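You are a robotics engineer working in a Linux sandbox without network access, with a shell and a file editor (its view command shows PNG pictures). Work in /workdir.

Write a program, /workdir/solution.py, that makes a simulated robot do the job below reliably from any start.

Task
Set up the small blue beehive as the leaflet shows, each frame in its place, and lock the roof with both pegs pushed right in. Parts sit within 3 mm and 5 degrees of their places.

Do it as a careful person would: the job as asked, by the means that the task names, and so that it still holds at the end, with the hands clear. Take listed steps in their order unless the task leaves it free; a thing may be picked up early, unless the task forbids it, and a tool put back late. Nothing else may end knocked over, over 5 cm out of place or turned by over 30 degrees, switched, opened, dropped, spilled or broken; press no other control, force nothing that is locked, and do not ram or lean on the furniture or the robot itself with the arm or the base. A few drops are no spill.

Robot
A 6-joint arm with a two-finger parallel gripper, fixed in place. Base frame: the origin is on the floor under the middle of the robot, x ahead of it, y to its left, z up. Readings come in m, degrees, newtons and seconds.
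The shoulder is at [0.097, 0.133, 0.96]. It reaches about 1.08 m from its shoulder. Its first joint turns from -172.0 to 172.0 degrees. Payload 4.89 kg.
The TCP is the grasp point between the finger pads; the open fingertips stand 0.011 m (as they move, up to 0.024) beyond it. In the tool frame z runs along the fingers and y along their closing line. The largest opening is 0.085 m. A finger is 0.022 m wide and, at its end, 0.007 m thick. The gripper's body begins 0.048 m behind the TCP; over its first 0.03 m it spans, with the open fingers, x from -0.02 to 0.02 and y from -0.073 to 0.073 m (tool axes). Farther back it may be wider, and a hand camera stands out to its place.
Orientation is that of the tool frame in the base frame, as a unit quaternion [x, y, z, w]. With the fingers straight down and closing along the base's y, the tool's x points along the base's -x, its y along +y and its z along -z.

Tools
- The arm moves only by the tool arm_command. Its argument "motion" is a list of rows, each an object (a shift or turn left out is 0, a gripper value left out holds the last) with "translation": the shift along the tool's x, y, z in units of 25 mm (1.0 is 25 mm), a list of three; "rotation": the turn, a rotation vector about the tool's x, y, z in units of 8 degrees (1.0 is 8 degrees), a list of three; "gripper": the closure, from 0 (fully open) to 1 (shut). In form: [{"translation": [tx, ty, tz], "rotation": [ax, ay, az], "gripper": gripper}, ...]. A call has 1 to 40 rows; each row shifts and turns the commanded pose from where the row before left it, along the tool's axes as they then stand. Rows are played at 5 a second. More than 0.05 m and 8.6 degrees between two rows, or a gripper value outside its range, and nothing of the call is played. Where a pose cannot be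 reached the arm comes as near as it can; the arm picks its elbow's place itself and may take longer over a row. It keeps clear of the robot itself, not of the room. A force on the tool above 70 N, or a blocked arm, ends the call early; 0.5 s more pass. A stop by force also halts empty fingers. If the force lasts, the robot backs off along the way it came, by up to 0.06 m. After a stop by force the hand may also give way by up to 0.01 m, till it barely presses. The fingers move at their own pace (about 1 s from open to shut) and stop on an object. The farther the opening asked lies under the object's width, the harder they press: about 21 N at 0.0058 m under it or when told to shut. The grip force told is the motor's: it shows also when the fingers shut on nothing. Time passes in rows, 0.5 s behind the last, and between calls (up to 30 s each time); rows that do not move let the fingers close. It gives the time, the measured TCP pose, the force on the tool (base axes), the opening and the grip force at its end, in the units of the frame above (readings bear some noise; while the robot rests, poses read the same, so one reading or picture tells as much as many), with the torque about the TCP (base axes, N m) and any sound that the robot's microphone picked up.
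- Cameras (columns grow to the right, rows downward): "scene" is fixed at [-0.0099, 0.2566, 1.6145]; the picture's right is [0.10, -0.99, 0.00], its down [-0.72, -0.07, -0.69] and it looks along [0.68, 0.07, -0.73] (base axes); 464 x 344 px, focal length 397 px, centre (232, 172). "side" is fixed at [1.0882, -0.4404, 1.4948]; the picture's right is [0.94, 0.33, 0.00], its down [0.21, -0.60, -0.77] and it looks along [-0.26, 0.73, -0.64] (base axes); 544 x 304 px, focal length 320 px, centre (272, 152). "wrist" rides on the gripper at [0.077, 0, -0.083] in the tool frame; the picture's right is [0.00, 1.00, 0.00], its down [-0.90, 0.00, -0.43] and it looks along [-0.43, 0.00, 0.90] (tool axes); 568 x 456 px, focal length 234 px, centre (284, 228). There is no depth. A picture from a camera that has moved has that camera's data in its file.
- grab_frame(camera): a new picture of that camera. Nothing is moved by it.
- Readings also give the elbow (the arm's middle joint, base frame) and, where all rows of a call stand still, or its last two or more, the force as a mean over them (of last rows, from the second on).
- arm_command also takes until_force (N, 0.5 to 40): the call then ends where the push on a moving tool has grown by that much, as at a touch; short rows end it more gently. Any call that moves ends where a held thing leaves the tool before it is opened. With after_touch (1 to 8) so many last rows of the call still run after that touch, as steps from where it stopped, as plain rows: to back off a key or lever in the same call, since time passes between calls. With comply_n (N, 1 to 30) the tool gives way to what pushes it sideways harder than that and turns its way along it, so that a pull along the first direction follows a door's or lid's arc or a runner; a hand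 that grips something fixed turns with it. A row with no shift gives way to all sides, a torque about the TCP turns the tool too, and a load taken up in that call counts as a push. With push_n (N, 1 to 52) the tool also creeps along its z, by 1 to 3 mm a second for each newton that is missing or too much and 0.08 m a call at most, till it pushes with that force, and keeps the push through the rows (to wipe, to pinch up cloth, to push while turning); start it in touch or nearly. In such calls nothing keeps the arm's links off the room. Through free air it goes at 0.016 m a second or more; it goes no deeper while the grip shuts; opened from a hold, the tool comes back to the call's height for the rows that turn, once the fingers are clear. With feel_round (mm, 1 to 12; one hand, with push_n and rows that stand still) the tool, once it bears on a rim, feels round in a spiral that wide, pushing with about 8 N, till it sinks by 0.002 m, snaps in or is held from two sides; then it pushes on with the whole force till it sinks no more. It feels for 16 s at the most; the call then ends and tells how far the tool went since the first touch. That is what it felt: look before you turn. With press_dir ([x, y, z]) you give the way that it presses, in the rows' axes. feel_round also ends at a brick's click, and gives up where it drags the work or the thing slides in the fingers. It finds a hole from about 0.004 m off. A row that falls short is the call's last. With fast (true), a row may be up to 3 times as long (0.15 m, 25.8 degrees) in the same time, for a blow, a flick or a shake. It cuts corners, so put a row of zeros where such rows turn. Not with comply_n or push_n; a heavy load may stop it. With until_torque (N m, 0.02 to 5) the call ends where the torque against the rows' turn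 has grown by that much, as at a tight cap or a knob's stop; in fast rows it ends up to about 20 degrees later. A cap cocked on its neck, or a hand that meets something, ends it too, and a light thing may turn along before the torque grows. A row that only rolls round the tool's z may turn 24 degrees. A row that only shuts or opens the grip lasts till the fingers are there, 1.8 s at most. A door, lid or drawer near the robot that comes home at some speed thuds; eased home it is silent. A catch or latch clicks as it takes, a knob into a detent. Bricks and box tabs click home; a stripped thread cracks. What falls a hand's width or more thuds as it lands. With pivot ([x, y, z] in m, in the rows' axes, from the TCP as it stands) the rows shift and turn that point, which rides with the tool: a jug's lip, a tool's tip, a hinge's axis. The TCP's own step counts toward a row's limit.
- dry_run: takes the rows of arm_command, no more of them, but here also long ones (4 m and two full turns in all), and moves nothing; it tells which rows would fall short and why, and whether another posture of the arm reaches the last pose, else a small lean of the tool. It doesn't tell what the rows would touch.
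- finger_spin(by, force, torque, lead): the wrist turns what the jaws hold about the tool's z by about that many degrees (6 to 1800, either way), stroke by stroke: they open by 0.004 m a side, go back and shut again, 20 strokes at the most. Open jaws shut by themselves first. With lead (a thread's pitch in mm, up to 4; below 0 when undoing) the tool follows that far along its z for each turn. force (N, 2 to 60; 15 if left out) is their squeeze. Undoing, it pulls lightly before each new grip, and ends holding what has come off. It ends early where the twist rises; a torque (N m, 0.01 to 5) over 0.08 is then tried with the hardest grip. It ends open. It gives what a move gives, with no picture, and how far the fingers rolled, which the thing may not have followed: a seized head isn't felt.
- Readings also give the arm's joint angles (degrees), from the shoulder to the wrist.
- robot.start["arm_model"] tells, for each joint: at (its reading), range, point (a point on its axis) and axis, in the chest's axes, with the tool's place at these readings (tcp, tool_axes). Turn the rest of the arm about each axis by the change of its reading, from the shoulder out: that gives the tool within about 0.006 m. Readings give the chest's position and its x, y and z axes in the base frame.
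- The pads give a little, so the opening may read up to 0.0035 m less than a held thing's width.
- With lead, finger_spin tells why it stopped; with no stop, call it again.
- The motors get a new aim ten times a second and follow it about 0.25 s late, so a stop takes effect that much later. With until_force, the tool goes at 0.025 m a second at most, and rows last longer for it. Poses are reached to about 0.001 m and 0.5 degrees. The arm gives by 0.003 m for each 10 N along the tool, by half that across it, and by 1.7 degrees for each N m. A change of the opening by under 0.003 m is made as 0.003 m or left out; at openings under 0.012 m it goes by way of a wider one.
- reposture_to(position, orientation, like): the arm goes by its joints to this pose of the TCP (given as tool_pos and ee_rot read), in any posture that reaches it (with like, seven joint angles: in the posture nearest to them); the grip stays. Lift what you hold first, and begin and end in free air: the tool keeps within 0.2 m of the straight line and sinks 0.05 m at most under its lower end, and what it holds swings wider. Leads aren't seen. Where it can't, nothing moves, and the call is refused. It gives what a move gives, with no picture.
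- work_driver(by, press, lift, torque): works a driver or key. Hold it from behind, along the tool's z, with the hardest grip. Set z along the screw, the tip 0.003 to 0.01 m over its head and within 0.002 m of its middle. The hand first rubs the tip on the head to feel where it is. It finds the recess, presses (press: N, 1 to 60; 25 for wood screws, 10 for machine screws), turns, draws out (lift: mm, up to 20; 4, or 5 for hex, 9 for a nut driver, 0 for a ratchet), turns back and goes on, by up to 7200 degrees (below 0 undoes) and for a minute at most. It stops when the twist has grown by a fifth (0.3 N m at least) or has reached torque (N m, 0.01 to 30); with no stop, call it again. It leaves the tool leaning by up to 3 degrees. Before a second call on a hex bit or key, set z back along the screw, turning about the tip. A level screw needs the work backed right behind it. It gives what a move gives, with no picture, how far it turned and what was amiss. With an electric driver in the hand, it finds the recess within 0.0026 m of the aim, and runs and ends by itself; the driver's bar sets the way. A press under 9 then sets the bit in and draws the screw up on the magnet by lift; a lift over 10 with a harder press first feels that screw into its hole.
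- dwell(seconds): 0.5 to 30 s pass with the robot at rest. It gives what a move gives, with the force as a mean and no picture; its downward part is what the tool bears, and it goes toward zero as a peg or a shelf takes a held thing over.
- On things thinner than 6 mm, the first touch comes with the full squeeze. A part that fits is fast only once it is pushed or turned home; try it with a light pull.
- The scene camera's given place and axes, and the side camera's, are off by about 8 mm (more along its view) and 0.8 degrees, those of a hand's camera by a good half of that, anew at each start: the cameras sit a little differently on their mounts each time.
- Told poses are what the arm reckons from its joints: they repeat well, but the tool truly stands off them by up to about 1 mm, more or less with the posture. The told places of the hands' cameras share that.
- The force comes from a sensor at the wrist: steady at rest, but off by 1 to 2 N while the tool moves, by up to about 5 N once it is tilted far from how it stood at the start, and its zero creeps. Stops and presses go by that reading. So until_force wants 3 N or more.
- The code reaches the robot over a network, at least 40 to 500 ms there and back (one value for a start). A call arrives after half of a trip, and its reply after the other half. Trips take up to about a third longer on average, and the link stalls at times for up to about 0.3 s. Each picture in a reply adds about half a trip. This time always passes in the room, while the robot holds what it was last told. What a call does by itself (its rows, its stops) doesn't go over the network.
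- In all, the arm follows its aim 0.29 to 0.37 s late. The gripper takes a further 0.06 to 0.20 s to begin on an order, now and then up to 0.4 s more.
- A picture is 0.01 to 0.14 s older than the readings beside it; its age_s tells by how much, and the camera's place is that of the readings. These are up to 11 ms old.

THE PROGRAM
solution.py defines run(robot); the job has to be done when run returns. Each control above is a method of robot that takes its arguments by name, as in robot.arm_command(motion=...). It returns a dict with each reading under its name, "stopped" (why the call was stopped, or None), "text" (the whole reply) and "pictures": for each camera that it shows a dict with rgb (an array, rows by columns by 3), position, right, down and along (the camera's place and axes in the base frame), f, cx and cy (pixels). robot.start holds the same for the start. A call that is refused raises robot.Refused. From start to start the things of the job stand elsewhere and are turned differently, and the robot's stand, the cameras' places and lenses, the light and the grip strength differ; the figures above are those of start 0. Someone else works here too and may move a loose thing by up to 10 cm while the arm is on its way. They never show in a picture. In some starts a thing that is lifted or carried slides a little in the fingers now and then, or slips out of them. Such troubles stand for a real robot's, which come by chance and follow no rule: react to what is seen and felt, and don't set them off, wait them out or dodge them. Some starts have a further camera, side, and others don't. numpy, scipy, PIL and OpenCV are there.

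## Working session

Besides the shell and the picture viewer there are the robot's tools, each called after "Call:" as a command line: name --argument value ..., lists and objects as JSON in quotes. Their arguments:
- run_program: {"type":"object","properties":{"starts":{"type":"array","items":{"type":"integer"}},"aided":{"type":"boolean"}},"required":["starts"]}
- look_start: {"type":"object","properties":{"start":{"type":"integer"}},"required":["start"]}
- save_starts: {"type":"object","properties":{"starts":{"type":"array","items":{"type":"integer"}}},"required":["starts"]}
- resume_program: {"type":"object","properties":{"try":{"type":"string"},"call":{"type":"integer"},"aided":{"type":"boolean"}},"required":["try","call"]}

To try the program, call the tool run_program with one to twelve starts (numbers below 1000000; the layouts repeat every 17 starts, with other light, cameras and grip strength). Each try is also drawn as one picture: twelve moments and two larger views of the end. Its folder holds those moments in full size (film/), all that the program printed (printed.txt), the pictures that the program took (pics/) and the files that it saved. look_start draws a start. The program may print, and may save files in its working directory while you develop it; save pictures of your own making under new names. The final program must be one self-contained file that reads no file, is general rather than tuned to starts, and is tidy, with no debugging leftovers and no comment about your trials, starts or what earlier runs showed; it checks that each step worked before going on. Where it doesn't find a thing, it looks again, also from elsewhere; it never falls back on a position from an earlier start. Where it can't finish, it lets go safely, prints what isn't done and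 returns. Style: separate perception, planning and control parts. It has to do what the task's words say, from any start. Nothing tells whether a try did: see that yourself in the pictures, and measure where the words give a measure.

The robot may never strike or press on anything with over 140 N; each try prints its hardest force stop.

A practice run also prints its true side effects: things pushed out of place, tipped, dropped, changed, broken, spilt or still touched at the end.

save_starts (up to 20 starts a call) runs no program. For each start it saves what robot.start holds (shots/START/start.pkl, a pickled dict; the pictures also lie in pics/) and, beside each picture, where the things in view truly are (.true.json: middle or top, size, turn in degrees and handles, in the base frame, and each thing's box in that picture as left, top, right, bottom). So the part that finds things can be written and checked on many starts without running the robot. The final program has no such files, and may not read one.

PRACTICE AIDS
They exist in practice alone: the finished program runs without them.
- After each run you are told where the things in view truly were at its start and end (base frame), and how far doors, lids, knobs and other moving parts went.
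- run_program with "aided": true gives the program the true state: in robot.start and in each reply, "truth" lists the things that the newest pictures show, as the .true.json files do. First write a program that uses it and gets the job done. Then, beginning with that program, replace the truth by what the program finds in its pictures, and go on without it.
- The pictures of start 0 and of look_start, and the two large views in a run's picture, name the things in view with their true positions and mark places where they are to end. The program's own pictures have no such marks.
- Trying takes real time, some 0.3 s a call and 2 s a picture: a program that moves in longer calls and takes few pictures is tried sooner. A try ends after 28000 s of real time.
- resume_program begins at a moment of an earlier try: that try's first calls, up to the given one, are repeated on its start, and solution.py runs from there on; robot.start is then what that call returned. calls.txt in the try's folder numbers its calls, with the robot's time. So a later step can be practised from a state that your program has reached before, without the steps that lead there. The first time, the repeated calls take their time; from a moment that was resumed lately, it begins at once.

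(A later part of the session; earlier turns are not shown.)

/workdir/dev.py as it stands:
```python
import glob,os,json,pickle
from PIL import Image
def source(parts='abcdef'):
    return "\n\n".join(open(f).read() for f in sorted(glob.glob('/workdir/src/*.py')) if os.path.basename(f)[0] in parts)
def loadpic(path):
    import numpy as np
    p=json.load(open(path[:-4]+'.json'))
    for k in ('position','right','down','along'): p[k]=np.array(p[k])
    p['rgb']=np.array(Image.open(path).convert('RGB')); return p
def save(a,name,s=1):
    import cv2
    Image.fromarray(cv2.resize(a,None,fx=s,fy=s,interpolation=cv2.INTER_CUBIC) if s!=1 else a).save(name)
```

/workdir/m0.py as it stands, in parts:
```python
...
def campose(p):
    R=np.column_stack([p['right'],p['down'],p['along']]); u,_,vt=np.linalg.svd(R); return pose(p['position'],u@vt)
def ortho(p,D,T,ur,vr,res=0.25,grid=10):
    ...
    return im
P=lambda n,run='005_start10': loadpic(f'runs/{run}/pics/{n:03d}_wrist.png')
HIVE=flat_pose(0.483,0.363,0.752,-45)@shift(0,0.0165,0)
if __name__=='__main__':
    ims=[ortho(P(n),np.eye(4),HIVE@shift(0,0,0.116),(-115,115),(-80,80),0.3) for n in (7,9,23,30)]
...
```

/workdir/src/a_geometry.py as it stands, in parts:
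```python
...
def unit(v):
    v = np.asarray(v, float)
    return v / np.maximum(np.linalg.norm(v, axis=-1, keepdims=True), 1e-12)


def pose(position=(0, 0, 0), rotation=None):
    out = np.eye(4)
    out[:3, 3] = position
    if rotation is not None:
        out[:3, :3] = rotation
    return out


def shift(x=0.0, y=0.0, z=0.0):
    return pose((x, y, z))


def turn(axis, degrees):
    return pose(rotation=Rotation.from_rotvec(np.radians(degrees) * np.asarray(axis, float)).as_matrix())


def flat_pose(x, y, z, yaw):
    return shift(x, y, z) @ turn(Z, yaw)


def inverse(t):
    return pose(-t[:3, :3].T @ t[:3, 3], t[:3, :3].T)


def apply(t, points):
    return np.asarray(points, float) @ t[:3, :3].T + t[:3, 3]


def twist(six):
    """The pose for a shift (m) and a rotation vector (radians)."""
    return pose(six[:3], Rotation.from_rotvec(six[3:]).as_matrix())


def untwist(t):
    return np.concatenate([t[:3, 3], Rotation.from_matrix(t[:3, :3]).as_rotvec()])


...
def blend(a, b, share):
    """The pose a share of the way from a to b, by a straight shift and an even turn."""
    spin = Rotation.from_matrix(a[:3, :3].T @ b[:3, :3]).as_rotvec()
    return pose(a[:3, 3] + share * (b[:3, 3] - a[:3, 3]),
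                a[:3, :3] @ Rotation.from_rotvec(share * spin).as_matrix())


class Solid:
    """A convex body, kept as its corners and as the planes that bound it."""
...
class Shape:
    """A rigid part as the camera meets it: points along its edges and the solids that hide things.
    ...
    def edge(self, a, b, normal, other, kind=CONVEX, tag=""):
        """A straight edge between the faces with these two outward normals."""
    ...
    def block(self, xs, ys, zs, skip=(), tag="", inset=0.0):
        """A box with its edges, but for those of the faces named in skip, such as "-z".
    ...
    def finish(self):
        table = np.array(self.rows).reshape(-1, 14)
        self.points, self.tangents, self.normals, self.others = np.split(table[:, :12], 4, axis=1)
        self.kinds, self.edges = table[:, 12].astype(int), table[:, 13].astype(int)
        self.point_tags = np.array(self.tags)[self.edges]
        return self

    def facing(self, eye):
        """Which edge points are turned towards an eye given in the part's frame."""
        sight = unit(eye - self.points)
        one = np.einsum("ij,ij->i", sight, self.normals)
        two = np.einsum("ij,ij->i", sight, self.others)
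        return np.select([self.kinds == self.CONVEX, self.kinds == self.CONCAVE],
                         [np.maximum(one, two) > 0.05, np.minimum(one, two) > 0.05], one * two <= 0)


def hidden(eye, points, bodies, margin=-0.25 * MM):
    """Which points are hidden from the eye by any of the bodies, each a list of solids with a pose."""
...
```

View /workdir/v/o.png

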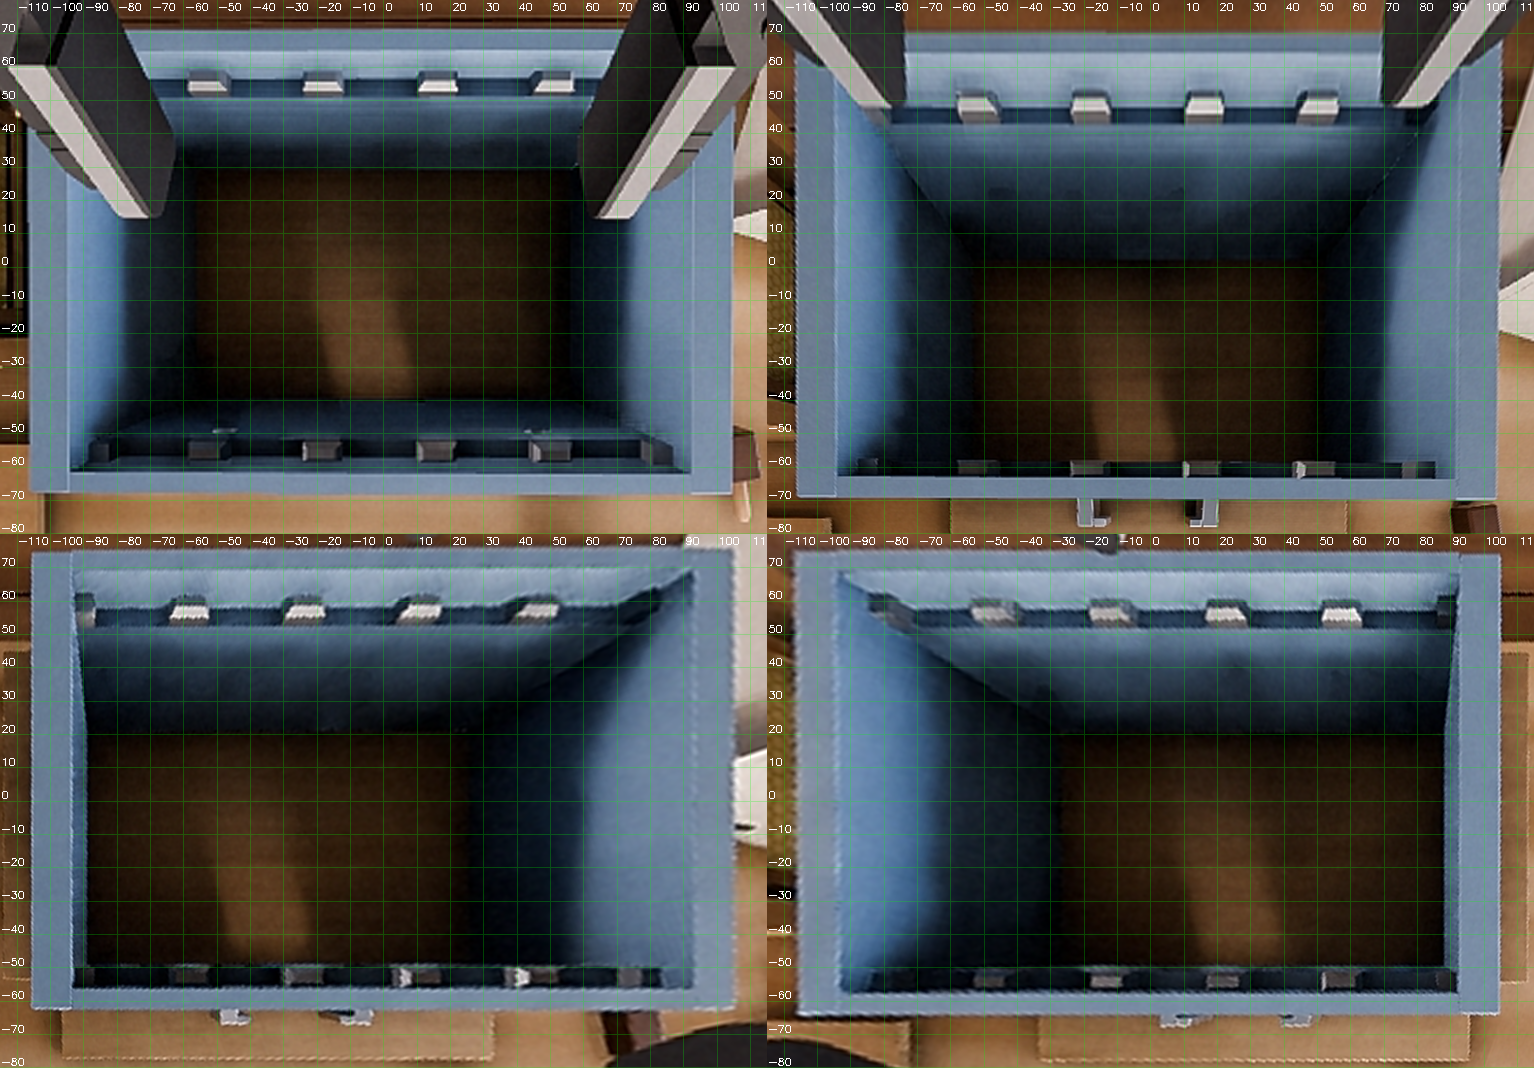

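```bash
cd /workdir; cat > src/c_vision.py <<'EOF'
# ======================================================================================
# Perception: pictures, and shapes fitted to their edges
# ======================================================================================

DIRECTIONS = 12


class View:
    """One picture with its camera. A hand camera's view also knows the tool's pose and opening."""

    def __init__(self, picture, tool=None, opening=None):
        self.rgb = np.ascontiguousarray(picture["rgb"][..., :3]).astype(np.uint8)
        self.height, self.width = self.rgb.shape[:2]
        self.focal = float(picture["f"])
        self.centre = np.array([picture["cx"], picture["cy"]], float) - 0.5
        u, _, vt = np.linalg.svd(np.column_stack([picture["right"], picture["down"], picture["along"]]))
        self.told = pose(picture["position"], u @ vt)
        self.camera = self.told
        self.tool, self.opening = tool, opening
        red, green, blue = np.moveaxis(self.rgb.astype(np.float32), 2, 0)
        channels = np.dstack([(red + green + blue) / 3, 1.1 * (red - green), 0.9 * ((red + green) / 2 - blue)])
        self.signal = cv2.GaussianBlur(channels, (0, 0), 0.7)
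        self.edge_maps = {}

    @property
    def eye(self):
        return self.camera[:3, 3]

    def project(self, points):
        """Pixels of points in the base frame, and whether each lies inside the picture."""
        local = apply(inverse(self.camera), points)
        pixels = self.centre + self.focal * local[..., :2] / np.maximum(local[..., 2:], 1e-3)
        inside = ((local[..., 2] > 0.01) & (pixels >= 3).all(-1)
                  & (pixels[..., 0] <= self.width - 4) & (pixels[..., 1] <= self.height - 4))
        return pixels, inside

    def on_level(self, pixels, height):
        """Where the rays through these pixels meet a level plane."""
        flat = (np.asarray(pixels, float) - self.centre) / self.focal
        rays = np.concatenate([flat, np.ones_like(flat[..., :1])], -1) @ self.camera[:3, :3].T
        return self.eye + rays * ((height - self.eye[2]) / np.minimum(rays[..., 2:], -1e-3))

    def hand_hides(self, points):
        if self.tool is None:
            return np.zeros(len(points), bool)
        return hidden(self.eye, points, [(hand_solids(self.opening), self.tool)], margin=1.0 * MM)

    def sees(self, points, bodies=()):
        """Which points are in the picture, with neither the hand nor one of the bodies before them."""
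        seen = self.project(points)[1]
        seen[seen] = ~self.hand_hides(points[seen])
        seen[seen] = ~hidden(self.eye, points[seen], bodies)
        return seen

    def edge_map(self, slack):
        """For each of a fan of directions, how clear an edge runs within some pixels of each pixel."""
        if slack not in self.edge_maps:
            if 0 not in self.edge_maps:
                self.edge_maps[0] = self.sharp_edge_map()
            disc = cv2.getStructuringElement(cv2.MORPH_ELLIPSE, (2 * slack + 1, 2 * slack + 1))
            self.edge_maps[slack] = np.stack([cv2.GaussianBlur(cv2.dilate(layer, disc), (0, 0), 0.5 + 0.5 * slack)
                                              for layer in self.edge_maps[0]]) if slack else self.edge_maps[0]
        return self.edge_maps[slack]

    def sharp_edge_map(self):
        """Only thin, well aligned edges count, so that wood grain and soft shadows do not."""
        fine = self.signal - cv2.GaussianBlur(self.signal, (0, 0), 3.0)
        dx, dy = cv2.Sobel(fine, -1, 1, 0, scale=0.25), cv2.Sobel(fine, -1, 0, 1, scale=0.25)
        xx, xy, yy = (cv2.GaussianBlur((a * b).sum(2), (0, 0), 1.0) for a, b in ((dx, dx), (dx, dy), (dy, dy)))
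        strength = np.sqrt(np.hypot(xx - yy, 2 * xy))
        angle = 0.5 * np.arctan2(2 * xy, xx - yy)
        floor = 2.0 * np.median(strength) + 0.02 * cv2.blur(self.signal[..., 0], (5, 5))
        clear = strength ** 2 / (strength ** 2 + floor ** 2)
        return np.stack([(255 * clear * np.cos(angle - k * np.pi / DIRECTIONS) ** 8).astype(np.uint8)
                         for k in range(DIRECTIONS)])


def sample(image, pixels):
    """The image's values at these pixels, interpolated."""
    flat = np.asarray(pixels, np.float32).reshape(-1, 2)
    padded = np.zeros((-(-max(len(flat), 1) // 512) * 512, 2), np.float32)
    padded[:len(flat)] = flat
    values = cv2.remap(image, padded.reshape(-1, 512, 2), None, cv2.INTER_LINEAR, borderMode=cv2.BORDER_REPLICATE)
    return values.reshape(len(padded), -1)[:len(flat)].reshape(np.shape(pixels)[:-1] + image.shape[2:])


def edge_points(view, shape, at, bodies=()):
    """The shape's edge points that the view shows: their numbers, pixels and normals in the picture."""
    index = np.flatnonzero(shape.facing(apply(inverse(at), view.eye)))
    index = index[view.sees(apply(at, shape.points[index]), [(shape.solids, at), *bodies])]
    pixels = view.project(apply(at, shape.points[index]))[0]
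    ahead = view.project(apply(at, shape.points[index] + 0.2 * MM * shape.tangents[index]))[0]
    along = unit(ahead - pixels)
    return index, pixels, np.column_stack([-along[:, 1], along[:, 0]])


def crowded(pixels, normals, edges):
    """Points that have another edge running so close beside them that the two would blur into one."""
    out = np.zeros(len(pixels), bool)
    if len(pixels) > 1:
        i, j = cKDTree(pixels).query_pairs(4.0, output_type="ndarray").T
        apart = np.abs(np.einsum("ij,ij->i", pixels[i] - pixels[j], normals[i]))
        close = ((edges[i] != edges[j]) & (np.abs(np.einsum("ij,ij->i", normals[i], normals[j])) > 0.95)
                 & (apart > 0.6) & (apart < 2.5))
        out[i[close]] = out[j[close]] = True
    return out


def nearest_edges(view, pixels, normals, edges, reach):
    """For each point, how far along its normal the picture's edge lies, and how clear that edge is (0 to 1)."""
    steps = np.arange(-np.ceil(reach) - 1.5, np.ceil(reach) + 1.75, 0.5)
    along = np.column_stack([normals[:, 1], -normals[:, 0]])
    line = pixels[:, None] + steps[None, :, None] * normals[:, None]
    profile = sum(sample(view.signal, line + side * along[:, None]) for side in (-1.0, 0.0, 1.0)) / 3
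    slope = profile[:, 4:] - profile[:, :-4]
    pooled, count = slope.copy(), np.ones(len(pixels))
    joined = (edges[1:] == edges[:-1]) & (np.linalg.norm(np.diff(pixels, axis=0), axis=1) < 12)
    pooled[1:][joined] += slope[:-1][joined]
    pooled[:-1][joined] += slope[1:][joined]
    count[1:] += joined
    count[:-1] += joined
    strength = np.linalg.norm(pooled, axis=2) / count[:, None]
    before, here, after = strength[:, :-2], strength[:, 1:-1], strength[:, 2:]
    offsets = steps[3:-3] + 0.25 * (before - after) / np.minimum(before - 2 * here + after, -1e-6)
    floor = 4.0 + 0.04 * profile[:, :, 0].mean(1, keepdims=True)
    clear = here ** 2 / (here ** 2 + floor ** 2)
    peaks = (here >= before) & (here > after)
    merit = np.where(peaks, clear * np.sqrt(here) * np.exp(-0.5 * (offsets / (0.7 * reach)) ** 2), 0.0)
    best = (np.arange(len(pixels)), merit.argmax(1))
    found = merit[best] > 0
    return np.where(found, offsets[best], 0.0), np.where(found, clear[best], 0.0)


def motion_terms(view, points, normals):
    """How the points (base frame) move along their normals in the picture, per metre of shift in the base frame."""
    local = apply(inverse(view.camera), points)
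    scale = view.focal / local[:, 2:]
    inward = -np.einsum("ij,ij->i", normals, local[:, :2])[:, None] / local[:, 2:]
    return scale * np.hstack([normals, inward]) @ view.camera[:3, :3].T


def twist_terms(frame, points, terms):
    """The same for a twist of the points in the given frame's own axes."""
    local_terms = terms @ frame[:3, :3]
    return np.hstack([local_terms, np.cross(apply(inverse(frame), points), local_terms)])


def freedom(shifts, turns):
    """How far a pose may be off along (mm) and about (degrees) its own three axes."""
    return np.concatenate([MM * np.broadcast_to(shifts, 3), np.radians(np.broadcast_to(turns, 3))]) + 1e-7


STANDING = freedom((30, 30, 0.4), (0.1, 0.1, 20))
MOUNT_FREEDOM = freedom(5, 0.6)
POSTURE_FREEDOM = freedom(0.3, 0.04)


class Fit:
    """A fitted pose. Support is the share of the edge points in view that found their edge."""

    def __init__(self, at, support, count, spread):
        self.at, self.support, self.count, self.spread = at, support, count, spread

    def good(self, support=0.5, count=20):
        return self.support >= support and self.count >= count


def fit(shape, views, at, free=STANDING, reaches=(4, 3, 2, 1.5, 1.5), bodies=(), centre=None, mount=None):
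    """Moves the shape until its edges lie on those in the views.

    `free` tells how far the pose may leave `centre` (at first the pose given). If `mount` is given, a
    correction of the hand camera's told place, that is fitted too, and both are returned.
    """
    centre = at if centre is None else centre
    size = 6 if mount is None else 12 + 6 * len(views)
    spreads = free if mount is None else np.concatenate([free, MOUNT_FREEDOM] + [POSTURE_FREEDOM] * len(views))
    postures = np.zeros((len(views), 6))
    result = Fit(at, 0.0, 0, free)
    for reach in reaches:
        rows, misses, weights = [], [], []
        for k, view in enumerate(views):
            if mount is not None:
                view.camera = view.told @ mount @ twist(postures[k])
            index, pixels, normals = edge_points(view, shape, at, bodies)
            if len(index) < 3:
                continue
            edges = shape.edges[index]
            miss, clear = nearest_edges(view, pixels, normals, edges, reach)
            points = apply(at, shape.points[index])
            terms = motion_terms(view, points, normals)
            row = np.zeros((len(index), size))
            row[:, :6] = twist_terms(at, points, terms)
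            if mount is not None:
                row[:, 6:12] = row[:, 12 + 6 * k:18 + 6 * k] = -twist_terms(view.camera, points, terms)
            rows.append(row)
            misses.append(miss)
            weights.append(np.column_stack([clear, np.where(crowded(pixels, normals, edges), 0.2, 1.0)
                                            / np.sqrt(np.bincount(edges)[edges])]))
        if not rows:
            break
        rows, misses, (clear, share) = np.vstack(rows), np.concatenate(misses), np.vstack(weights).T
        state = untwist(inverse(centre) @ at)
        if mount is not None:
            state = np.concatenate([state, untwist(mount), postures.ravel()])
        step, left = np.zeros(size), misses
        for scale in np.geomspace(reach, max(0.3 * reach, 0.45), 4):
            weight = clear * share / (1 + (left / scale) ** 2) ** 2 / 0.4 ** 2
            normal = rows.T @ (rows * weight[:, None]) + np.diag(spreads ** -2.0)
            step = np.linalg.solve(normal, rows.T @ (weight * misses) - state / spreads ** 2)
            left = misses - rows @ step
        at = at @ twist(step[:6])
        if mount is not None:
            mount = mount @ twist(step[6:12])
            postures += step[12:].reshape(-1, 6)
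        result = Fit(at, float(np.mean((clear > 0.4) & (np.abs(left) < 1.0))), len(left),
                     np.sqrt(np.diag(np.linalg.inv(normal))[:6]))
    if mount is None:
        return result
    for view in views:
        view.camera = view.told @ mount
    return result, mount


def edge_scores(shape, views, at, offsets, slack, bodies=(), most=160):
    """How well the shape's edges, as seen at one pose, match the views when moved to each of many poses near it."""
    total, count = np.zeros(len(offsets)), 0
    for view in views:
        index, _, normals = edge_points(view, shape, at, bodies)
        if len(index) < 8:
            continue
        keep = np.linspace(0, len(index) - 1, min(most, len(index))).astype(int)
        layer = np.round(np.arctan2(normals[keep, 1], normals[keep, 0]) * DIRECTIONS / np.pi).astype(int) % DIRECTIONS
        moved = inverse(view.camera) @ at @ offsets
        local = np.einsum("kij,nj->kni", moved[:, :3, :3], shape.points[index[keep]]) + moved[:, None, :3, 3]
        pixels = np.rint(view.centre + view.focal * local[..., :2] / np.maximum(local[..., 2:], 1e-3)).astype(int)
        values = view.edge_map(slack)[layer, np.clip(pixels[..., 1], 0, view.height - 1),
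                                      np.clip(pixels[..., 0], 0, view.width - 1)]
        total += values.mean(1) * len(index) / 255
        count += len(index)
    return total / max(count, 1)


def offset_grid(xs=(0,), ys=(0,), zs=(0,), turns=(0,), axis=Z):
    """All poses made of these shifts (mm) and turns (degrees) about one axis."""
    shifts = MM * np.array(list(itertools.product(xs, ys, zs)), float)
    grid = np.repeat(np.array([turn(axis, angle) for angle in turns]), len(shifts), 0)
    grid[:, :3, 3] = np.tile(shifts, (len(turns), 1))
    return grid


def span(limit, step):
    return step * np.arange(-int(limit / step), int(limit / step) + 1)


def settle(shape, views, at, shift_mm, turn_degrees, free=STANDING, bodies=(), tries=3):
    """Searches round a rough pose of a standing part, then fits the best matches and keeps the best fit."""
    pixel = min(np.linalg.norm(view.eye - at[:3, 3]) / view.focal for view in views) / MM
    step = max(1.5 * pixel, shift_mm / 10)
    radius = np.linalg.norm(shape.points[:, :2], axis=1).max() / MM
    turn_step = min(8.0, max(np.degrees(1.5 * step / radius), turn_degrees / 10))
    slack = int(np.clip(round(0.5 * step / pixel), 1, 4))
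    grid = offset_grid(span(shift_mm, step), span(shift_mm, step), turns=span(turn_degrees, turn_step))
    scores = edge_scores(shape, views, at, grid, slack, bodies)
    fits = []
    for _ in range(tries):
        best = grid[scores.argmax()]
        start = at @ best
        fits.append(fit(shape, views, start, free, (slack + 2.5, 3, 2, 1.5, 1.5), bodies))
        same = ((np.linalg.norm(grid[:, :2, 3] - best[:2, 3], axis=1) < 2.5 * step * MM)
                & (grid[:, :2, 0] @ best[:2, 0] > np.cos(np.radians(2.5 * turn_step))))
        scores[same] = -1
        if scores.max() < 0:
            break
    return max(fits, key=lambda found: found.support)
EOF
cat > src/b_shapes.py <<'EOF'
def fingertip(opening):
    """How far the fingertips stand beyond the TCP."""
    return -0.0329 + np.sqrt(0.0571 ** 2 - (opening / 2 - 0.006) ** 2)


HANDS = {}


def hand_solids(opening):
    """The gripper in the tool frame."""
    key = round(opening / MM * 2)
    if key not in HANDS:
        half, tip = opening / 2 / MM, fingertip(opening) / MM
        solids = [box((-20, 20), (-20, 20), (-70, -48))]
        for side in (-1, 1):
            def part(*corners):
                return Solid(MM * np.array([(sign * x, side * y, z) for x, y, z in corners for sign in (-1, 1)]))
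            solids.append(part((11, half, tip), (11, half + 7.5, tip), (11, half, tip - 38), (11, half + 7.5, tip - 38)))
            solids.append(part((8, half + 7, tip - 3), (8, half + 14, tip - 8), (8, half + 7, tip - 45), (8, half + 22, tip - 45)))
            solids.append(part((20, half + 1, tip - 44), (20, half + 7, tip - 38), (20, half + 15, tip - 42), (20, 4, -80), (20, 22, -84)))
            solids.append(part((14, half + 7, tip - 42), (14, half + 28, tip - 44), (14, half + 32, tip - 52), (14, 20, -85), (14, 45 + 0.6 * half, -85)))
        HANDS[key] = solids
    return HANDS[key]
EOF
cat > m1.py <<'EOF'
from m0 import *
exec(source('abc'))
np.set_printoptions(precision=2,suppress=True,linewidth=150)
a=np.radians(25.5)
MOUNT=pose((0.0768,0,-0.0827),np.array([[0,1,0],[-np.cos(a),0,-np.sin(a)],[-np.sin(a),0,np.cos(a)]]).T)
def V(n,run='005_start10',opening=0.085,D=None):
    v=View(P(n,run)); v.tool=v.told@inverse(MOUNT); v.opening=opening
    if D is not None: v.camera=v.told@D
    return v
def overlay(v,items,s=3,crop=None,hand=False,bodies=()):
    im=cv2.resize(v.rgb,None,fx=s,fy=s,interpolation=cv2.INTER_CUBIC); allp=[]
    for shape,at in items:
        idx,px,n=edge_points(v,shape,at,bodies); allp.append(px)
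        for p in px: cv2.circle(im,tuple(np.round(((p+0.5)*s-0.5)*4).astype(int)),3,(255,0,0),-1,cv2.LINE_AA,2)
    if hand:
        g=np.stack(np.meshgrid(np.arange(v.width),np.arange(v.height)),-1).reshape(-1,2)
        rays=np.c_[(g-v.centre)/v.focal,np.ones(len(g))]*0.3
        m=v.hand_hides(apply(v.camera,rays)).reshape(v.height,v.width).astype(np.uint8)
        cs,_=cv2.findContours(cv2.resize(m,None,fx=s,fy=s,interpolation=cv2.INTER_NEAREST),cv2.RETR_LIST,cv2.CHAIN_APPROX_NONE); cv2.drawContours(im,cs,-1,(0,255,0),1)
    if crop is not None and len(np.vstack(allp)):
        px=np.vstack(allp); lo=np.maximum((px.min(0)-crop)*s,0).astype(int); hi=((px.max(0)+crop)*s).astype(int); im=im[lo[1]:hi[1],lo[0]:hi[0]]
    return im
def tile(ims,name,cols=2,s=1):
    h=max(i.shape[0] for i in ims); w=max(i.shape[1] for i in ims)
    ims=[np.pad(i,((0,h-i.shape[0]),(0,w-i.shape[1]),(0,0))) for i in ims]
    while len(ims)%cols: ims.append(ims[0]*0)
    save(np.vstack([np.hstack(ims[k:k+cols]) for k in range(0,len(ims),cols)]),name,s)
def show6(t): d=untwist(t); return np.r_[d[:3]*1000,np.degrees(d[3:])]
def edge_report(shape,views,at,bodies=(),reach=2.5):
    # per edge: offsets (mm) across the edge that best explain all views
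    acc={}
    for v in views:
        idx,px,n=edge_points(v,shape,at,bodies)
        if len(idx)<3: continue
        e=shape.edges[idx]; miss,clear=nearest_edges(v,px,n,e,reach); cr=crowded(px,n,e)
        terms=motion_terms(v,apply(at,shape.points[idx]),n)@at[:3,:3]*MM
        for k in np.unique(e):
            m=(e==k)&(clear>0.4)&~cr
            if m.sum()>=2: acc.setdefault(k,[]).append((terms[m],miss[m]))
    for k,l in sorted(acc.items()):
        if shape.kinds[shape.edges==k][0]==2: continue
        A=np.vstack([a for a,b in l]); b=np.concatenate([b for a,b in l]); w0=np.concatenate([np.full(len(b),1/len(b)) for a,b in l]); x=np.zeros(3)
        for it in range(8):
            w=w0/(1+((b-A@x)/0.5)**2); N=A.T@(A*w[:,None])/0.3**2+np.eye(3)/9; x=np.linalg.solve(N,A.T@(w*b)/0.3**2)
        p=shape.points[shape.edges==k].mean(0)*1000; t=shape.tangents[shape.edges==k][0]
        print(f'{k:3d} {shape.tags[k]:8s} dir {"xyz"[np.abs(t).argmax()]} at',p,'->',p+x,'sd',np.sqrt(np.diag(np.linalg.inv(N))),len(l),'rms %.2f'%np.median(np.abs(b-A@x)))
if __name__=='__main__':
    s=Shape(3); s.block((-102,102),(-67,67),(10,116),skip=('-z',)); s.finish()
    vs=[V(n) for n in (4,7,9,11,13,16,18,23,25,30,32)]
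    f,D=fit(s,vs,HIVE,freedom((5,5,0.1),(0.01,0.01,1)),(9,8,6,5,4,3,2,1.5,1.5),mount=np.eye(4))
    print(show6(inverse(HIVE)@f.at),show6(D),f.support)
    edge_report(s,vs,f.at)
    pickle.dump((D,f.at),open('cal10.pkl','wb'))
    hv=[V(n,'006_start10',o,D) for n,o in ((39,0.085),(44,0.0512),(50,0.0252),(54,0.0084))]
    tile([overlay(v,[(s,f.at)],s=2,hand=True)[400:] for v in hv],'v/o.png',s=0.85)
EOF
python3 m1.py
```

```text
[-0.25  3.85  0.04  0.    0.    0.25] [-1.89  2.3   6.19  0.37  0.34 -0.16] 0.9341963322545846
  0          dir x at [  0. -67. 116.] -> [ -0.   -67.97 116.36] sd [3.   0.11 0.2 ] 10 rms 2.43
  1          dir x at [  0.  67. 116.] -> [  0.    65.61 116.22] sd [3.   0.34 0.3 ] 9 rms 0.86
  2          dir y at [-102.    0.  116.] -> [-101.38   -0.    116.74] sd [0.08 3.   0.16] 10 rms 0.40
  3          dir y at [102.   0. 116.] -> [101.46  -0.   116.37] sd [0.09 3.   0.13] 10 rms 0.36
  4          dir z at [-102.  -67.   63.] -> [-101.4   -65.75   63.  ] sd [0.13 0.31 3.  ] 5 rms 1.01
  6          dir z at [102. -67.  63.] -> [101.31 -69.11  63.  ] sd [0.13 0.45 3.  ] 5 rms 0.91
```

View /workdir/v/o.png

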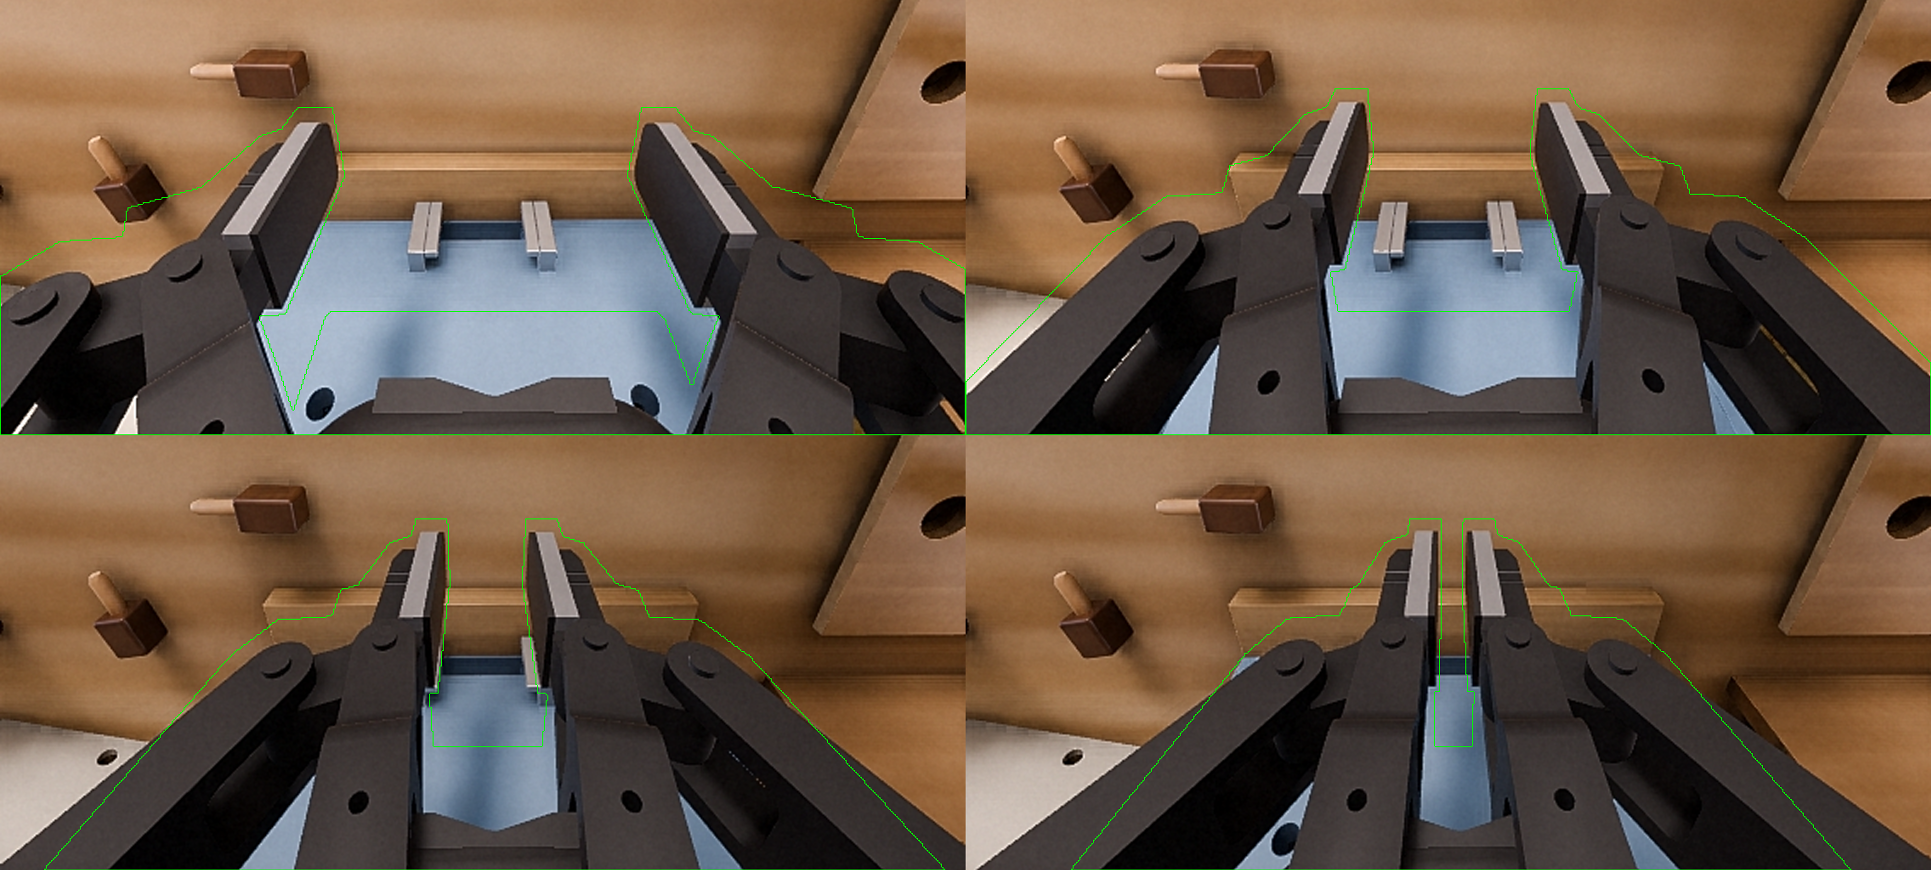

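```bash
cd /workdir; cat > m2.py <<'EOF'
from m1 import *
s=Shape(3)
for sg in (-1,1):
    s.solids+= [box((sg*90,sg*102),(-67,67),(10,116)),box((-102,102),(sg*61,sg*67),(10,116))]
    s.edge((-102,sg*67,116),(102,sg*67,116),Z,sg*Y,tag='rim'); s.edge((sg*102,-67,116),(sg*102,67,116),Z,sg*X,tag='rim')
    s.edge((-90,sg*61,116),(90,sg*61,116),Z,-sg*Y,tag='in'); s.edge((sg*90,-61,116),(sg*90,61,116),Z,-sg*X,tag='in')
    for s2 in (-1,1): s.edge((sg*102,s2*67,10),(sg*102,s2*67,116),sg*X,s2*Y,tag='corner')
s.finish()
ns=(4,7,9,11,18,23,25,30,32)
vs=[V(n) for n in ns]
grid=offset_grid(span(8,1),span(8,1),span(8,1),span(1,1))
Ts=[]
for n,v in zip(ns,vs):
    sc=edge_scores(s,[v],HIVE,grid,1); b=grid[sc.argmax()]
    f=fit(s,[v],HIVE@b,freedom(5,1),(3,2,1.5,1.5)); Ts.append(inverse(v.told)@f.at); print(n,sc.max(),show6(b),show6(inverse(HIVE)@f.at),f.support)
from scipy.optimize import least_squares
pts=np.array([[x,y,0.116] for x in (-.1,.1) for y in (-.067,.067)])
def res(x): return np.concatenate([(apply(v.told@twist(x[:6])@T,pts)-apply(HIVE@twist(x[6:]),pts)).ravel() for v,T in zip(vs,Ts)]+[x[8:11]*10])*1000
x=least_squares(res,np.zeros(12),loss='soft_l1').x
print(show6(twist(x[:6])),show6(twist(x[6:])))
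f,D=fit(s,vs,HIVE@twist(x[6:]),freedom((5,5,0.1),(0.01,0.01,1)),(3,3,2,1.5,1.5),mount=twist(x[:6]),centre=HIVE)
print(show6(inverse(HIVE)@f.at),show6(D),f.support)
edge_report(s,vs,f.at)
pickle.dump((D,f.at),open('cal10.pkl','wb'))
ims=[ortho(P(n),D,f.at@shift(0,-0.067,0)@turn(X,90),(-120,120),(-5,120),0.25) for n in (13,25,32)]+[ortho(P(n),D,f.at@shift(0,0.055,0)@turn(X,90),(-120,120),(-5,120),0.25) for n in (13,)]
tile(ims,'v/o.png')
EOF
python3 m2.py
```

```text
4 0.840343137254902 [-1.  3.  7.  0.  0.  0.] [-0.26  2.43  6.25  0.76 -0.15 -0.08] 0.966824644549763
7 0.8903186274509803 [-1.  1.  6.  0.  0.  0.] [-0.56  2.08  5.94  0.7  -0.36 -0.06] 0.9882352941176471
9 0.8609558823529411 [-1. -2.  5.  0.  0.  0.] [-0.9  -0.81  4.82  0.8  -0.27 -0.23] 0.9278074866310161
11 0.8428921568627451 [-1. -2.  6.  0.  0.  0.] [-0.85  2.    2.95  1.71 -1.02 -0.75] 0.95
18 0.9238480392156864 [-1.  4.  6.  0.  0.  0.] [-0.47  4.96  6.17  0.37 -0.27  0.05] 0.9821428571428571
23 0.8579411764705882 [-3.  5.  7.  0.  0.  0.] [-2.76  4.81  5.45 -0.09 -0.17  0.09] 0.9341463414634147
25 0.851544117647059 [-4.  3.  5.  0.  0.  0.] [-3.28  3.93  4.55  0.04 -0.44 -0.1 ] 0.9768518518518519
30 0.8809803921568627 [2. 4. 6. 0. 0. 0.] [ 1.85  4.48  5.82  0.43  0.17 -0.08] 0.9853658536585366
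32 0.876593137254902 [ 5.  1.  6.  0.  0. -1.] [ 3.56  2.73  5.39  0.46  0.19 -0.14] 0.9624413145539906
[-2.45  2.1   6.24  0.28  0.49 -0.47] [-0.65  4.3   0.03  0.    0.    0.48]
[-0.12  4.28  0.07  0.    0.    0.09] [-1.64  1.88  6.04  0.29  0.25 -0.02] 0.8966244725738397
  0 rim      dir x at [  0. -67. 116.] -> [  0.   -65.93 116.46] sd [3.   0.14 0.17] 6 rms 0.19
  1 rim      dir y at [-102.    0.  116.] -> [-101.52   -0.    116.59] sd [0.08 3.   0.17] 9 rms 0.29
  2 in       dir x at [  0. -61. 116.] -> [ -0.   -59.63 116.3 ] sd [3.   0.13 0.16] 8 rms 0.27
  3 in       dir y at [-90.  -0. 116.] -> [-89.55  -0.   116.96] sd [0.09 3.   0.2 ] 8 rms 0.69
  4 corner   dir z at [-102.  -67.   63.] -> [-101.49  -65.58   63.  ] sd [0.13 0.24 3.  ] 3 rms 0.32
  6 rim      dir x at [  0.  67. 116.] -> [ -0.    68.54 114.85] sd [3.   0.26 0.22] 8 rms 1.27
  7 rim      dir y at [102.   0. 116.] -> [101.95   0.   115.9 ] sd [0.09 3.   0.13] 9 rms 0.59
  8 in       dir x at [  0.  61. 116.] -> [  0.    61.9  116.82] sd [3.   0.3  0.18] 6 rms 0.38
  9 in       dir y at [ 90.  -0. 116.] -> [ 89.74   0.   116.03] sd [0.11 3.   0.17] 8 rms 0.60
 10 corner   dir z at [102. -67.  63.] -> [101.97 -65.49  63.  ] sd [0.12 0.24 3.  ] 3 rms 0.27
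```

View /workdir/v/o.png

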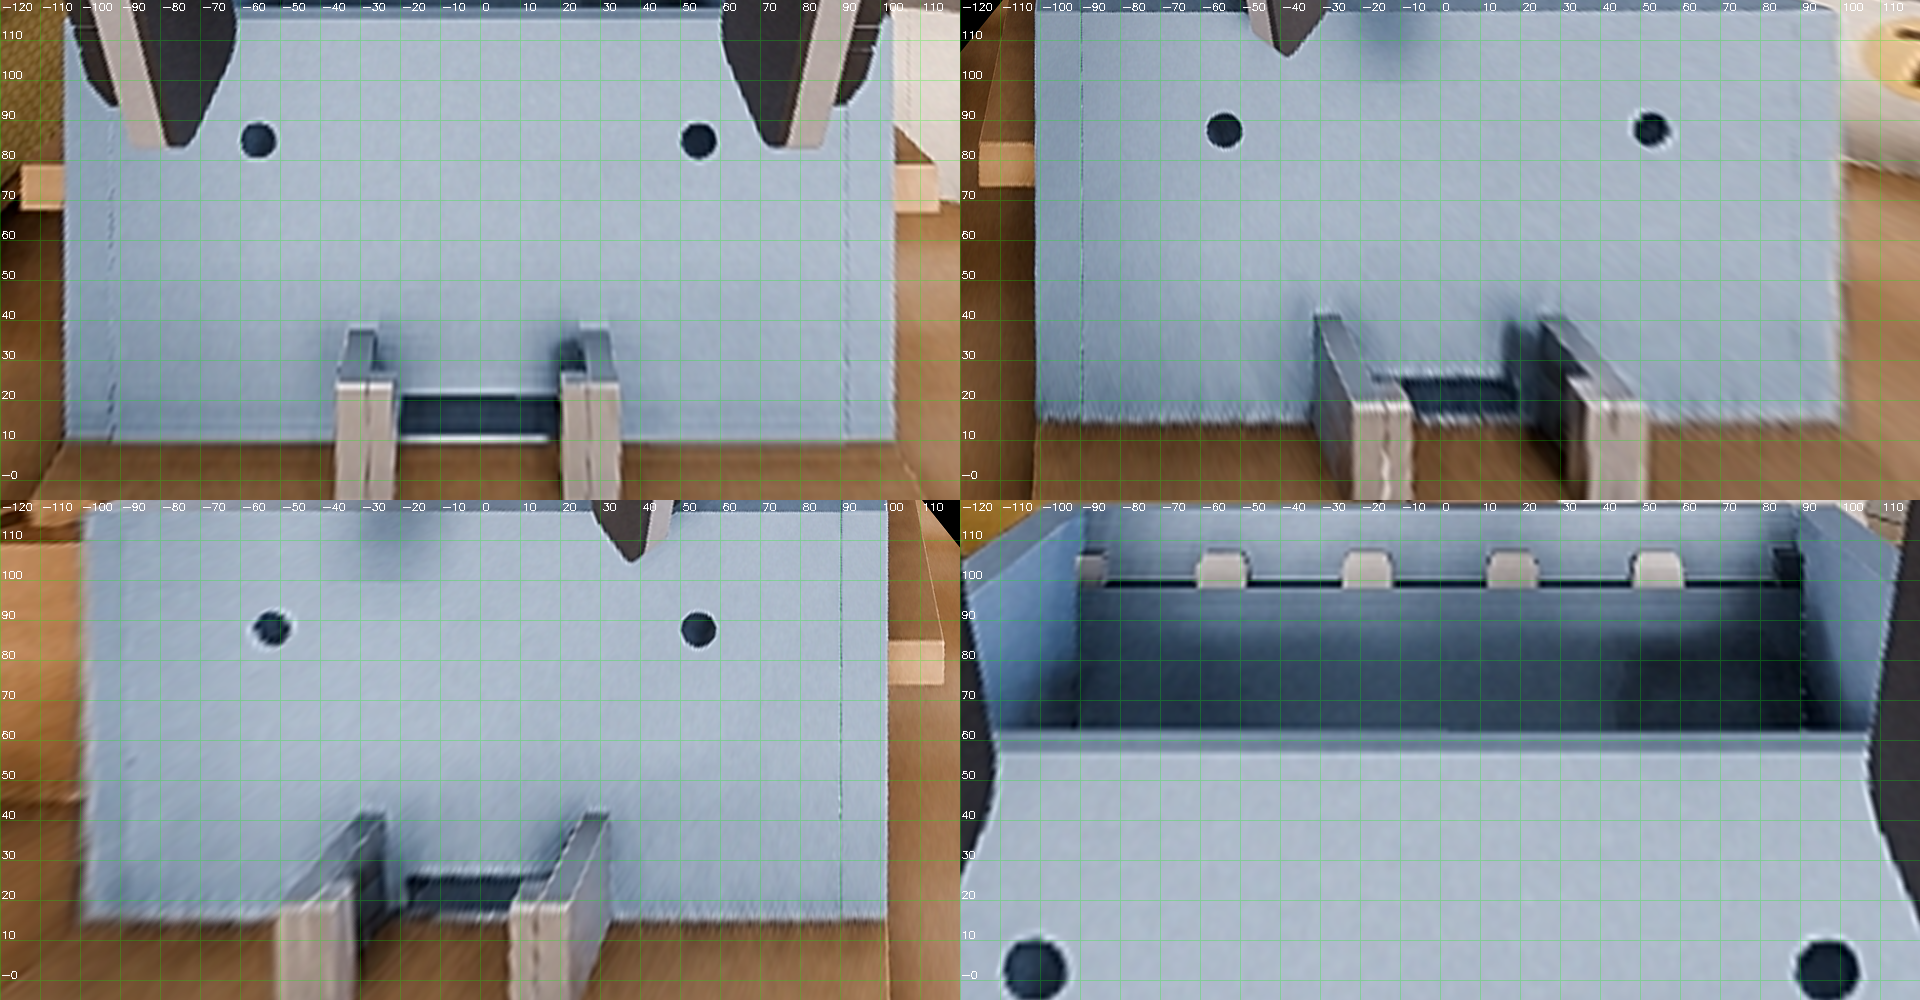

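```bash
cd /workdir; cat > src/e_kinematics.py <<'EOF'
# ======================================================================================
# Planning: reach
# ======================================================================================

DOWN = np.diag([-1.0, 1.0, -1.0, 1.0])


def hand_pose(point, heading, lean=0.0, sway=0.0):
    """The tool at a point, fingers down, its camera looking towards the heading.

    A positive lean swings the fingers towards the heading, which lowers the camera; sway tips them sideways.
    """
    return pose(point) @ turn(Z, heading) @ turn(Y, -lean) @ turn(X, sway) @ DOWN


class Kinematics:
    """The arm's measures, and its joint angles for a tool pose (elbow up, wrist not flipped)."""

    def __init__(self, start):
        model = start["arm_model"]
        chest = pose(start["chest position"], np.array(start["chest axes"]).T)
        foot, _, _, elbow, wrist, hub, _ = apply(chest, model["point"])
        tcp = apply(chest, model["tcp"])
        side = chest[:3, :3] @ model["axis"][1]
        fingers = chest[:3, :3] @ model["axis"][6]

        def in_plane(v):
            return np.linalg.norm(v - (v @ side) * side)

        self.foot = foot
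        self.upper, self.fore = in_plane(elbow - foot), in_plane(wrist - elbow)
        self.fore_offset, self.offset = (wrist - foot) @ side, (hub - foot) @ side
        self.hand = (tcp - hub) @ fingers
        self.link = np.linalg.norm(tcp - self.hand * fingers - hub)
        self.limits = np.delete(np.array(model["range"]), 2, axis=0)

    def wrist_axes(self, point, fingers):
        """The wrist's centre, the normal of the arm's plane, and the direction of the link before the wrist."""
        centre = point - self.hand * fingers
        out = centre - self.foot
        swing = np.arctan2(out[1], out[0]) - np.arcsin(min(1.0, self.offset / np.hypot(*out[:2])))
        side = np.array([-np.sin(swing), np.cos(swing), 0.0])
        return centre, side, unit(np.cross(fingers, side))

    def roll(self, tool):
        """The last joint's angle."""
        link = self.wrist_axes(tool[:3, 3], tool[:3, 2])[2]
        return np.degrees(np.arctan2(link @ tool[:3, 1], -link @ tool[:3, 0]))

    def rolled(self, point, fingers, roll):
        """The tool pose with the fingers this way and the last joint at this angle."""
        link = self.wrist_axes(point, fingers)[2]
        return pose(point, np.column_stack([-link, np.cross(fingers, -link), fingers])) @ turn(Z, roll)

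    def solve(self, tool):
        """The six joint angles and points along the arm's outer links, or None if out of reach."""
        fingers = tool[:3, 2]
        centre, side, link = self.wrist_axes(tool[:3, 3], fingers)
        ahead = np.cross(side, Z)
        hub = centre - self.link * link
        out, up = (hub - self.foot) @ ahead, (hub - self.foot)[2]
        cosine = (out ** 2 + up ** 2 - self.upper ** 2 - self.fore ** 2) / (2 * self.upper * self.fore)
        if abs(cosine) > 1:
            return None
        bend = np.arccos(cosine)
        lift = np.arctan2(out, up) - np.arctan2(self.fore * np.sin(bend), self.upper + self.fore * cosine)
        pitch = np.arctan2(link @ ahead, link[2])
        pitch += 2 * np.pi * (pitch < -np.pi / 2)
        joints = np.degrees([np.arctan2(ahead[1], ahead[0]), lift, bend, lift + bend + np.pi / 2 - pitch,
                             np.pi / 2 - np.arcsin(fingers @ side), np.radians(self.roll(tool))])
        wrist = hub - (self.offset - self.fore_offset) * side
        elbow = self.foot + self.upper * (np.sin(lift) * ahead + np.cos(lift) * Z) + self.fore_offset * side
        links = [centre + 0.03 * fingers, centre - 0.02 * fingers, hub, hub - 0.02 * link, (hub + wrist) / 2, wrist,
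                 *(wrist + share * (elbow - wrist) for share in (0.15, 0.3, 0.5, 0.75))]
        return joints, np.array(links)

    def swing(self, start, end, share):
        """A pose on the way round the robot's foot, with the last joint turning evenly and so within its range."""
        ends = np.array([start[:3, 3], end[:3, 3]]) - self.foot
        radii, angles = np.hypot(ends[:, 0], ends[:, 1]), np.arctan2(ends[:, 1], ends[:, 0])
        weights = np.array([1 - share, share])
        radius, angle = weights @ radii, weights @ angles
        point = self.foot + [radius * np.cos(angle), radius * np.sin(angle), weights @ ends[:, 2]]
        fingers = unit(sum(weight * turn(Z, np.degrees(angle - own))[:3, :3] @ tool[:3, 2]
                           for weight, own, tool in zip(weights, angles, (start, end))))
        return self.rolled(point, fingers, weights @ [self.roll(start), self.roll(end)])
EOF
cat > capture_base.py <<'EOF'
import pickle
class Arm0:
    def __init__(self, robot):
        self.robot=robot; self.kin=Kinematics(robot.start); self.note(robot.start); self.views=[]
    def note(self,r):
        self.r=r; self.at=pose(r['tool_pos'],Rotation.from_quat(r['ee_rot']).as_matrix()); self.opening=r['gripper_width']
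    def rows(self,path):
        rows=[];last=self.at
        for p in path:
            d=untwist(inverse(last)@p); rows.append({'translation':(d[:3]/0.025).tolist(),'rotation':(np.degrees(d[3:])/8).tolist()}); last=p
        return rows
    def play(self,path,**kw):
        rows=self.rows(path)+[{}]*2
        rows=[dict({'translation':[0,0,0]},**r) for r in rows]
        while rows:
            r=self.robot.arm_command(motion=rows[:40],**kw); rows=rows[40:]; self.note(r)
            if r['stopped']: print('STOP',r['text']); break
        d=gap(self.at,path[-1])
        if d[0]>0.001 or d[1]>0.4: print('SHORT',d,r['text'])
    def line(self,t,step=0.04,**kw):
        d,a=gap(self.at,t); n=max(1,int(np.ceil(max(d/step,a/8))))
        self.play([blend(self.at,t,(i+1)/n) for i in range(n)],**kw)
    def swing(self,t):
        d,a=gap(self.at,t); a=a+abs(self.kin.roll(t)-self.kin.roll(self.at))*0.5; n=max(1,int(np.ceil(max(d/0.035,a/6))))
        n=max(n,int(abs(self.kin.roll(t)-self.kin.roll(self.at))/6)+1)
        self.play([self.kin.swing(self.at,t,(i+1)/n) for i in range(n)])
    def over(self,t,z):
        a=self.at.copy(); a[2,3]=max(z,a[2,3]); b=t.copy(); b[2,3]=max(z,b[2,3])
        if a[2,3]>self.at[2,3]+1e-3: self.line(a)
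        self.swing(b)
        if b[2,3]>t[2,3]+1e-3: self.line(t)
    def grip(self,w):
        self.note(self.robot.arm_command(motion=[{'gripper':float(np.clip(1-w/0.085,0,1))}]))
    def look(self,tag=''):
        r=self.robot.grab_frame(camera='wrist'); p=r['pictures']['wrist']
        self.views.append(dict(pic=p,tool=self.at.copy(),opening=self.opening,tag=tag,truth=r.get('truth')))
        j=self.kin.solve(self.at)
        print(len(self.views)-1,tag,np.round(1000*apply(inverse(self.at),p['position']),2),np.round(self.at[:3,:3].T@p['along'],4),self.r['joint angles'],None if j is None else np.round(j[0],1))
    def dump(self): pickle.dump(self.views,open('views.pkl','wb'))
EOF
python3 - <<'EOF'
from dev import *
open('solution.py','w').write(source('ae')+open('capture_base.py').read()+'''
def run(robot):
    A=Arm0(robot)
    H=flat_pose(0.483,0.363,0.752,-45)@shift(0,0.0165,0)
    def at(x,y,z,head,lean=0,via=0.93,tag=''):
        A.over(H@hand_pose(MM*np.array([x,y,z]),head,lean),via); A.look(tag)
    at(0,0,260,90,-10,tag='hive')
    at(0,0,170,90,-20,tag='hive'); at(0,20,160,90,0,tag='hive'); at(0,-50,160,90,15,tag='hive')
    at(0,-115,110,90,20,tag='hive');  at(0,-125,75,90,30,via=0.8,tag='hive'); at(0,-125,70,90,0,via=0.8,tag='hive')
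    at(-60,-120,100,45,15,tag='hive'); at(60,-120,100,135,15,tag='hive')
    at(-30,0,170,0,0,tag='hive'); at(30,0,170,180,0,tag='hive'); at(0,0,170,-45,0,tag='hive'); at(0,0,170,-135,0,tag='hive'); at(0,-50,170,-135,-20,tag='hive')
    at(-275,70,160,90,-15,tag='rack'); at(-275,20,150,90,10,tag='rack'); at(-380,63,140,0,20,tag='rack'); at(-275,63,150,0,0,tag='rack'); at(-275,63,150,180,0,tag='rack')
    at(-270,-113,100,90,-15,tag='crown'); at(-270,-133,65,90,20,tag='crown'); at(-270,-113,70,0,10,tag='crown'); at(-270,-113,70,180,10,tag='crown')
    def near(p,z,head,lean,tag):
        q=apply(inverse(H),p)/MM; at(q[0],q[1],z,head,lean,tag=tag)
    near([0.459,0.2,0],45,90,0,'peg'); near([0.459,0.2,0],45,0,10,'peg'); near([0.459,0.2,0],45,180,10,'peg')
    near([0.607,0.065,0],90,90,15,'gate'); near([0.607,0.065,0],90,0,10,'gate'); near([0.607,0.065,0],90,180,10,'gate')
    near([0.617,0.139,0],60,20,10,'cork'); near([0.617,0.139,0],70,90,15,'cork'); near([0.58,0.11,0],60,90,35,'cork')
    near([0.719,0.015,0],90,90,10,'cage'); near([0.719,0.015,0],90,0,10,'cage'); near([0.719,0.015,0],100,160,10,'cage')
    near([0.752,0.219,0],210,73,0,'roof'); near([0.752,0.219,0],200,163,0,'roof'); near([0.752,0.219,0],200,-17,0,'roof'); near([0.68,0.18,0],170,73,15,'roof')
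    A.line(shift(z=0.1)@A.at)
    A.dump()
    for z in (0.78,0.9,1.0,1.1):
      for lean in (0,30,-20):
        out=[]
        for r in (0.45,0.40,0.36,0.32,0.28):
            t1=hand_pose([0.06+0.55*0.8,0.55*0.6,1.05],37,lean); t2=hand_pose([0.06+r*0.8,r*0.6,z],37,lean)
            d=robot.dry_run(motion=A.rows([t1,t2])); j=A.kin.solve(t2)[0]
            if 'would fall short' in d: print(z,lean,r,np.round(j),d['text']); break
        else: print(z,lean,'ok',d['text'])
''')
EOF
```

```text
(no output)
```

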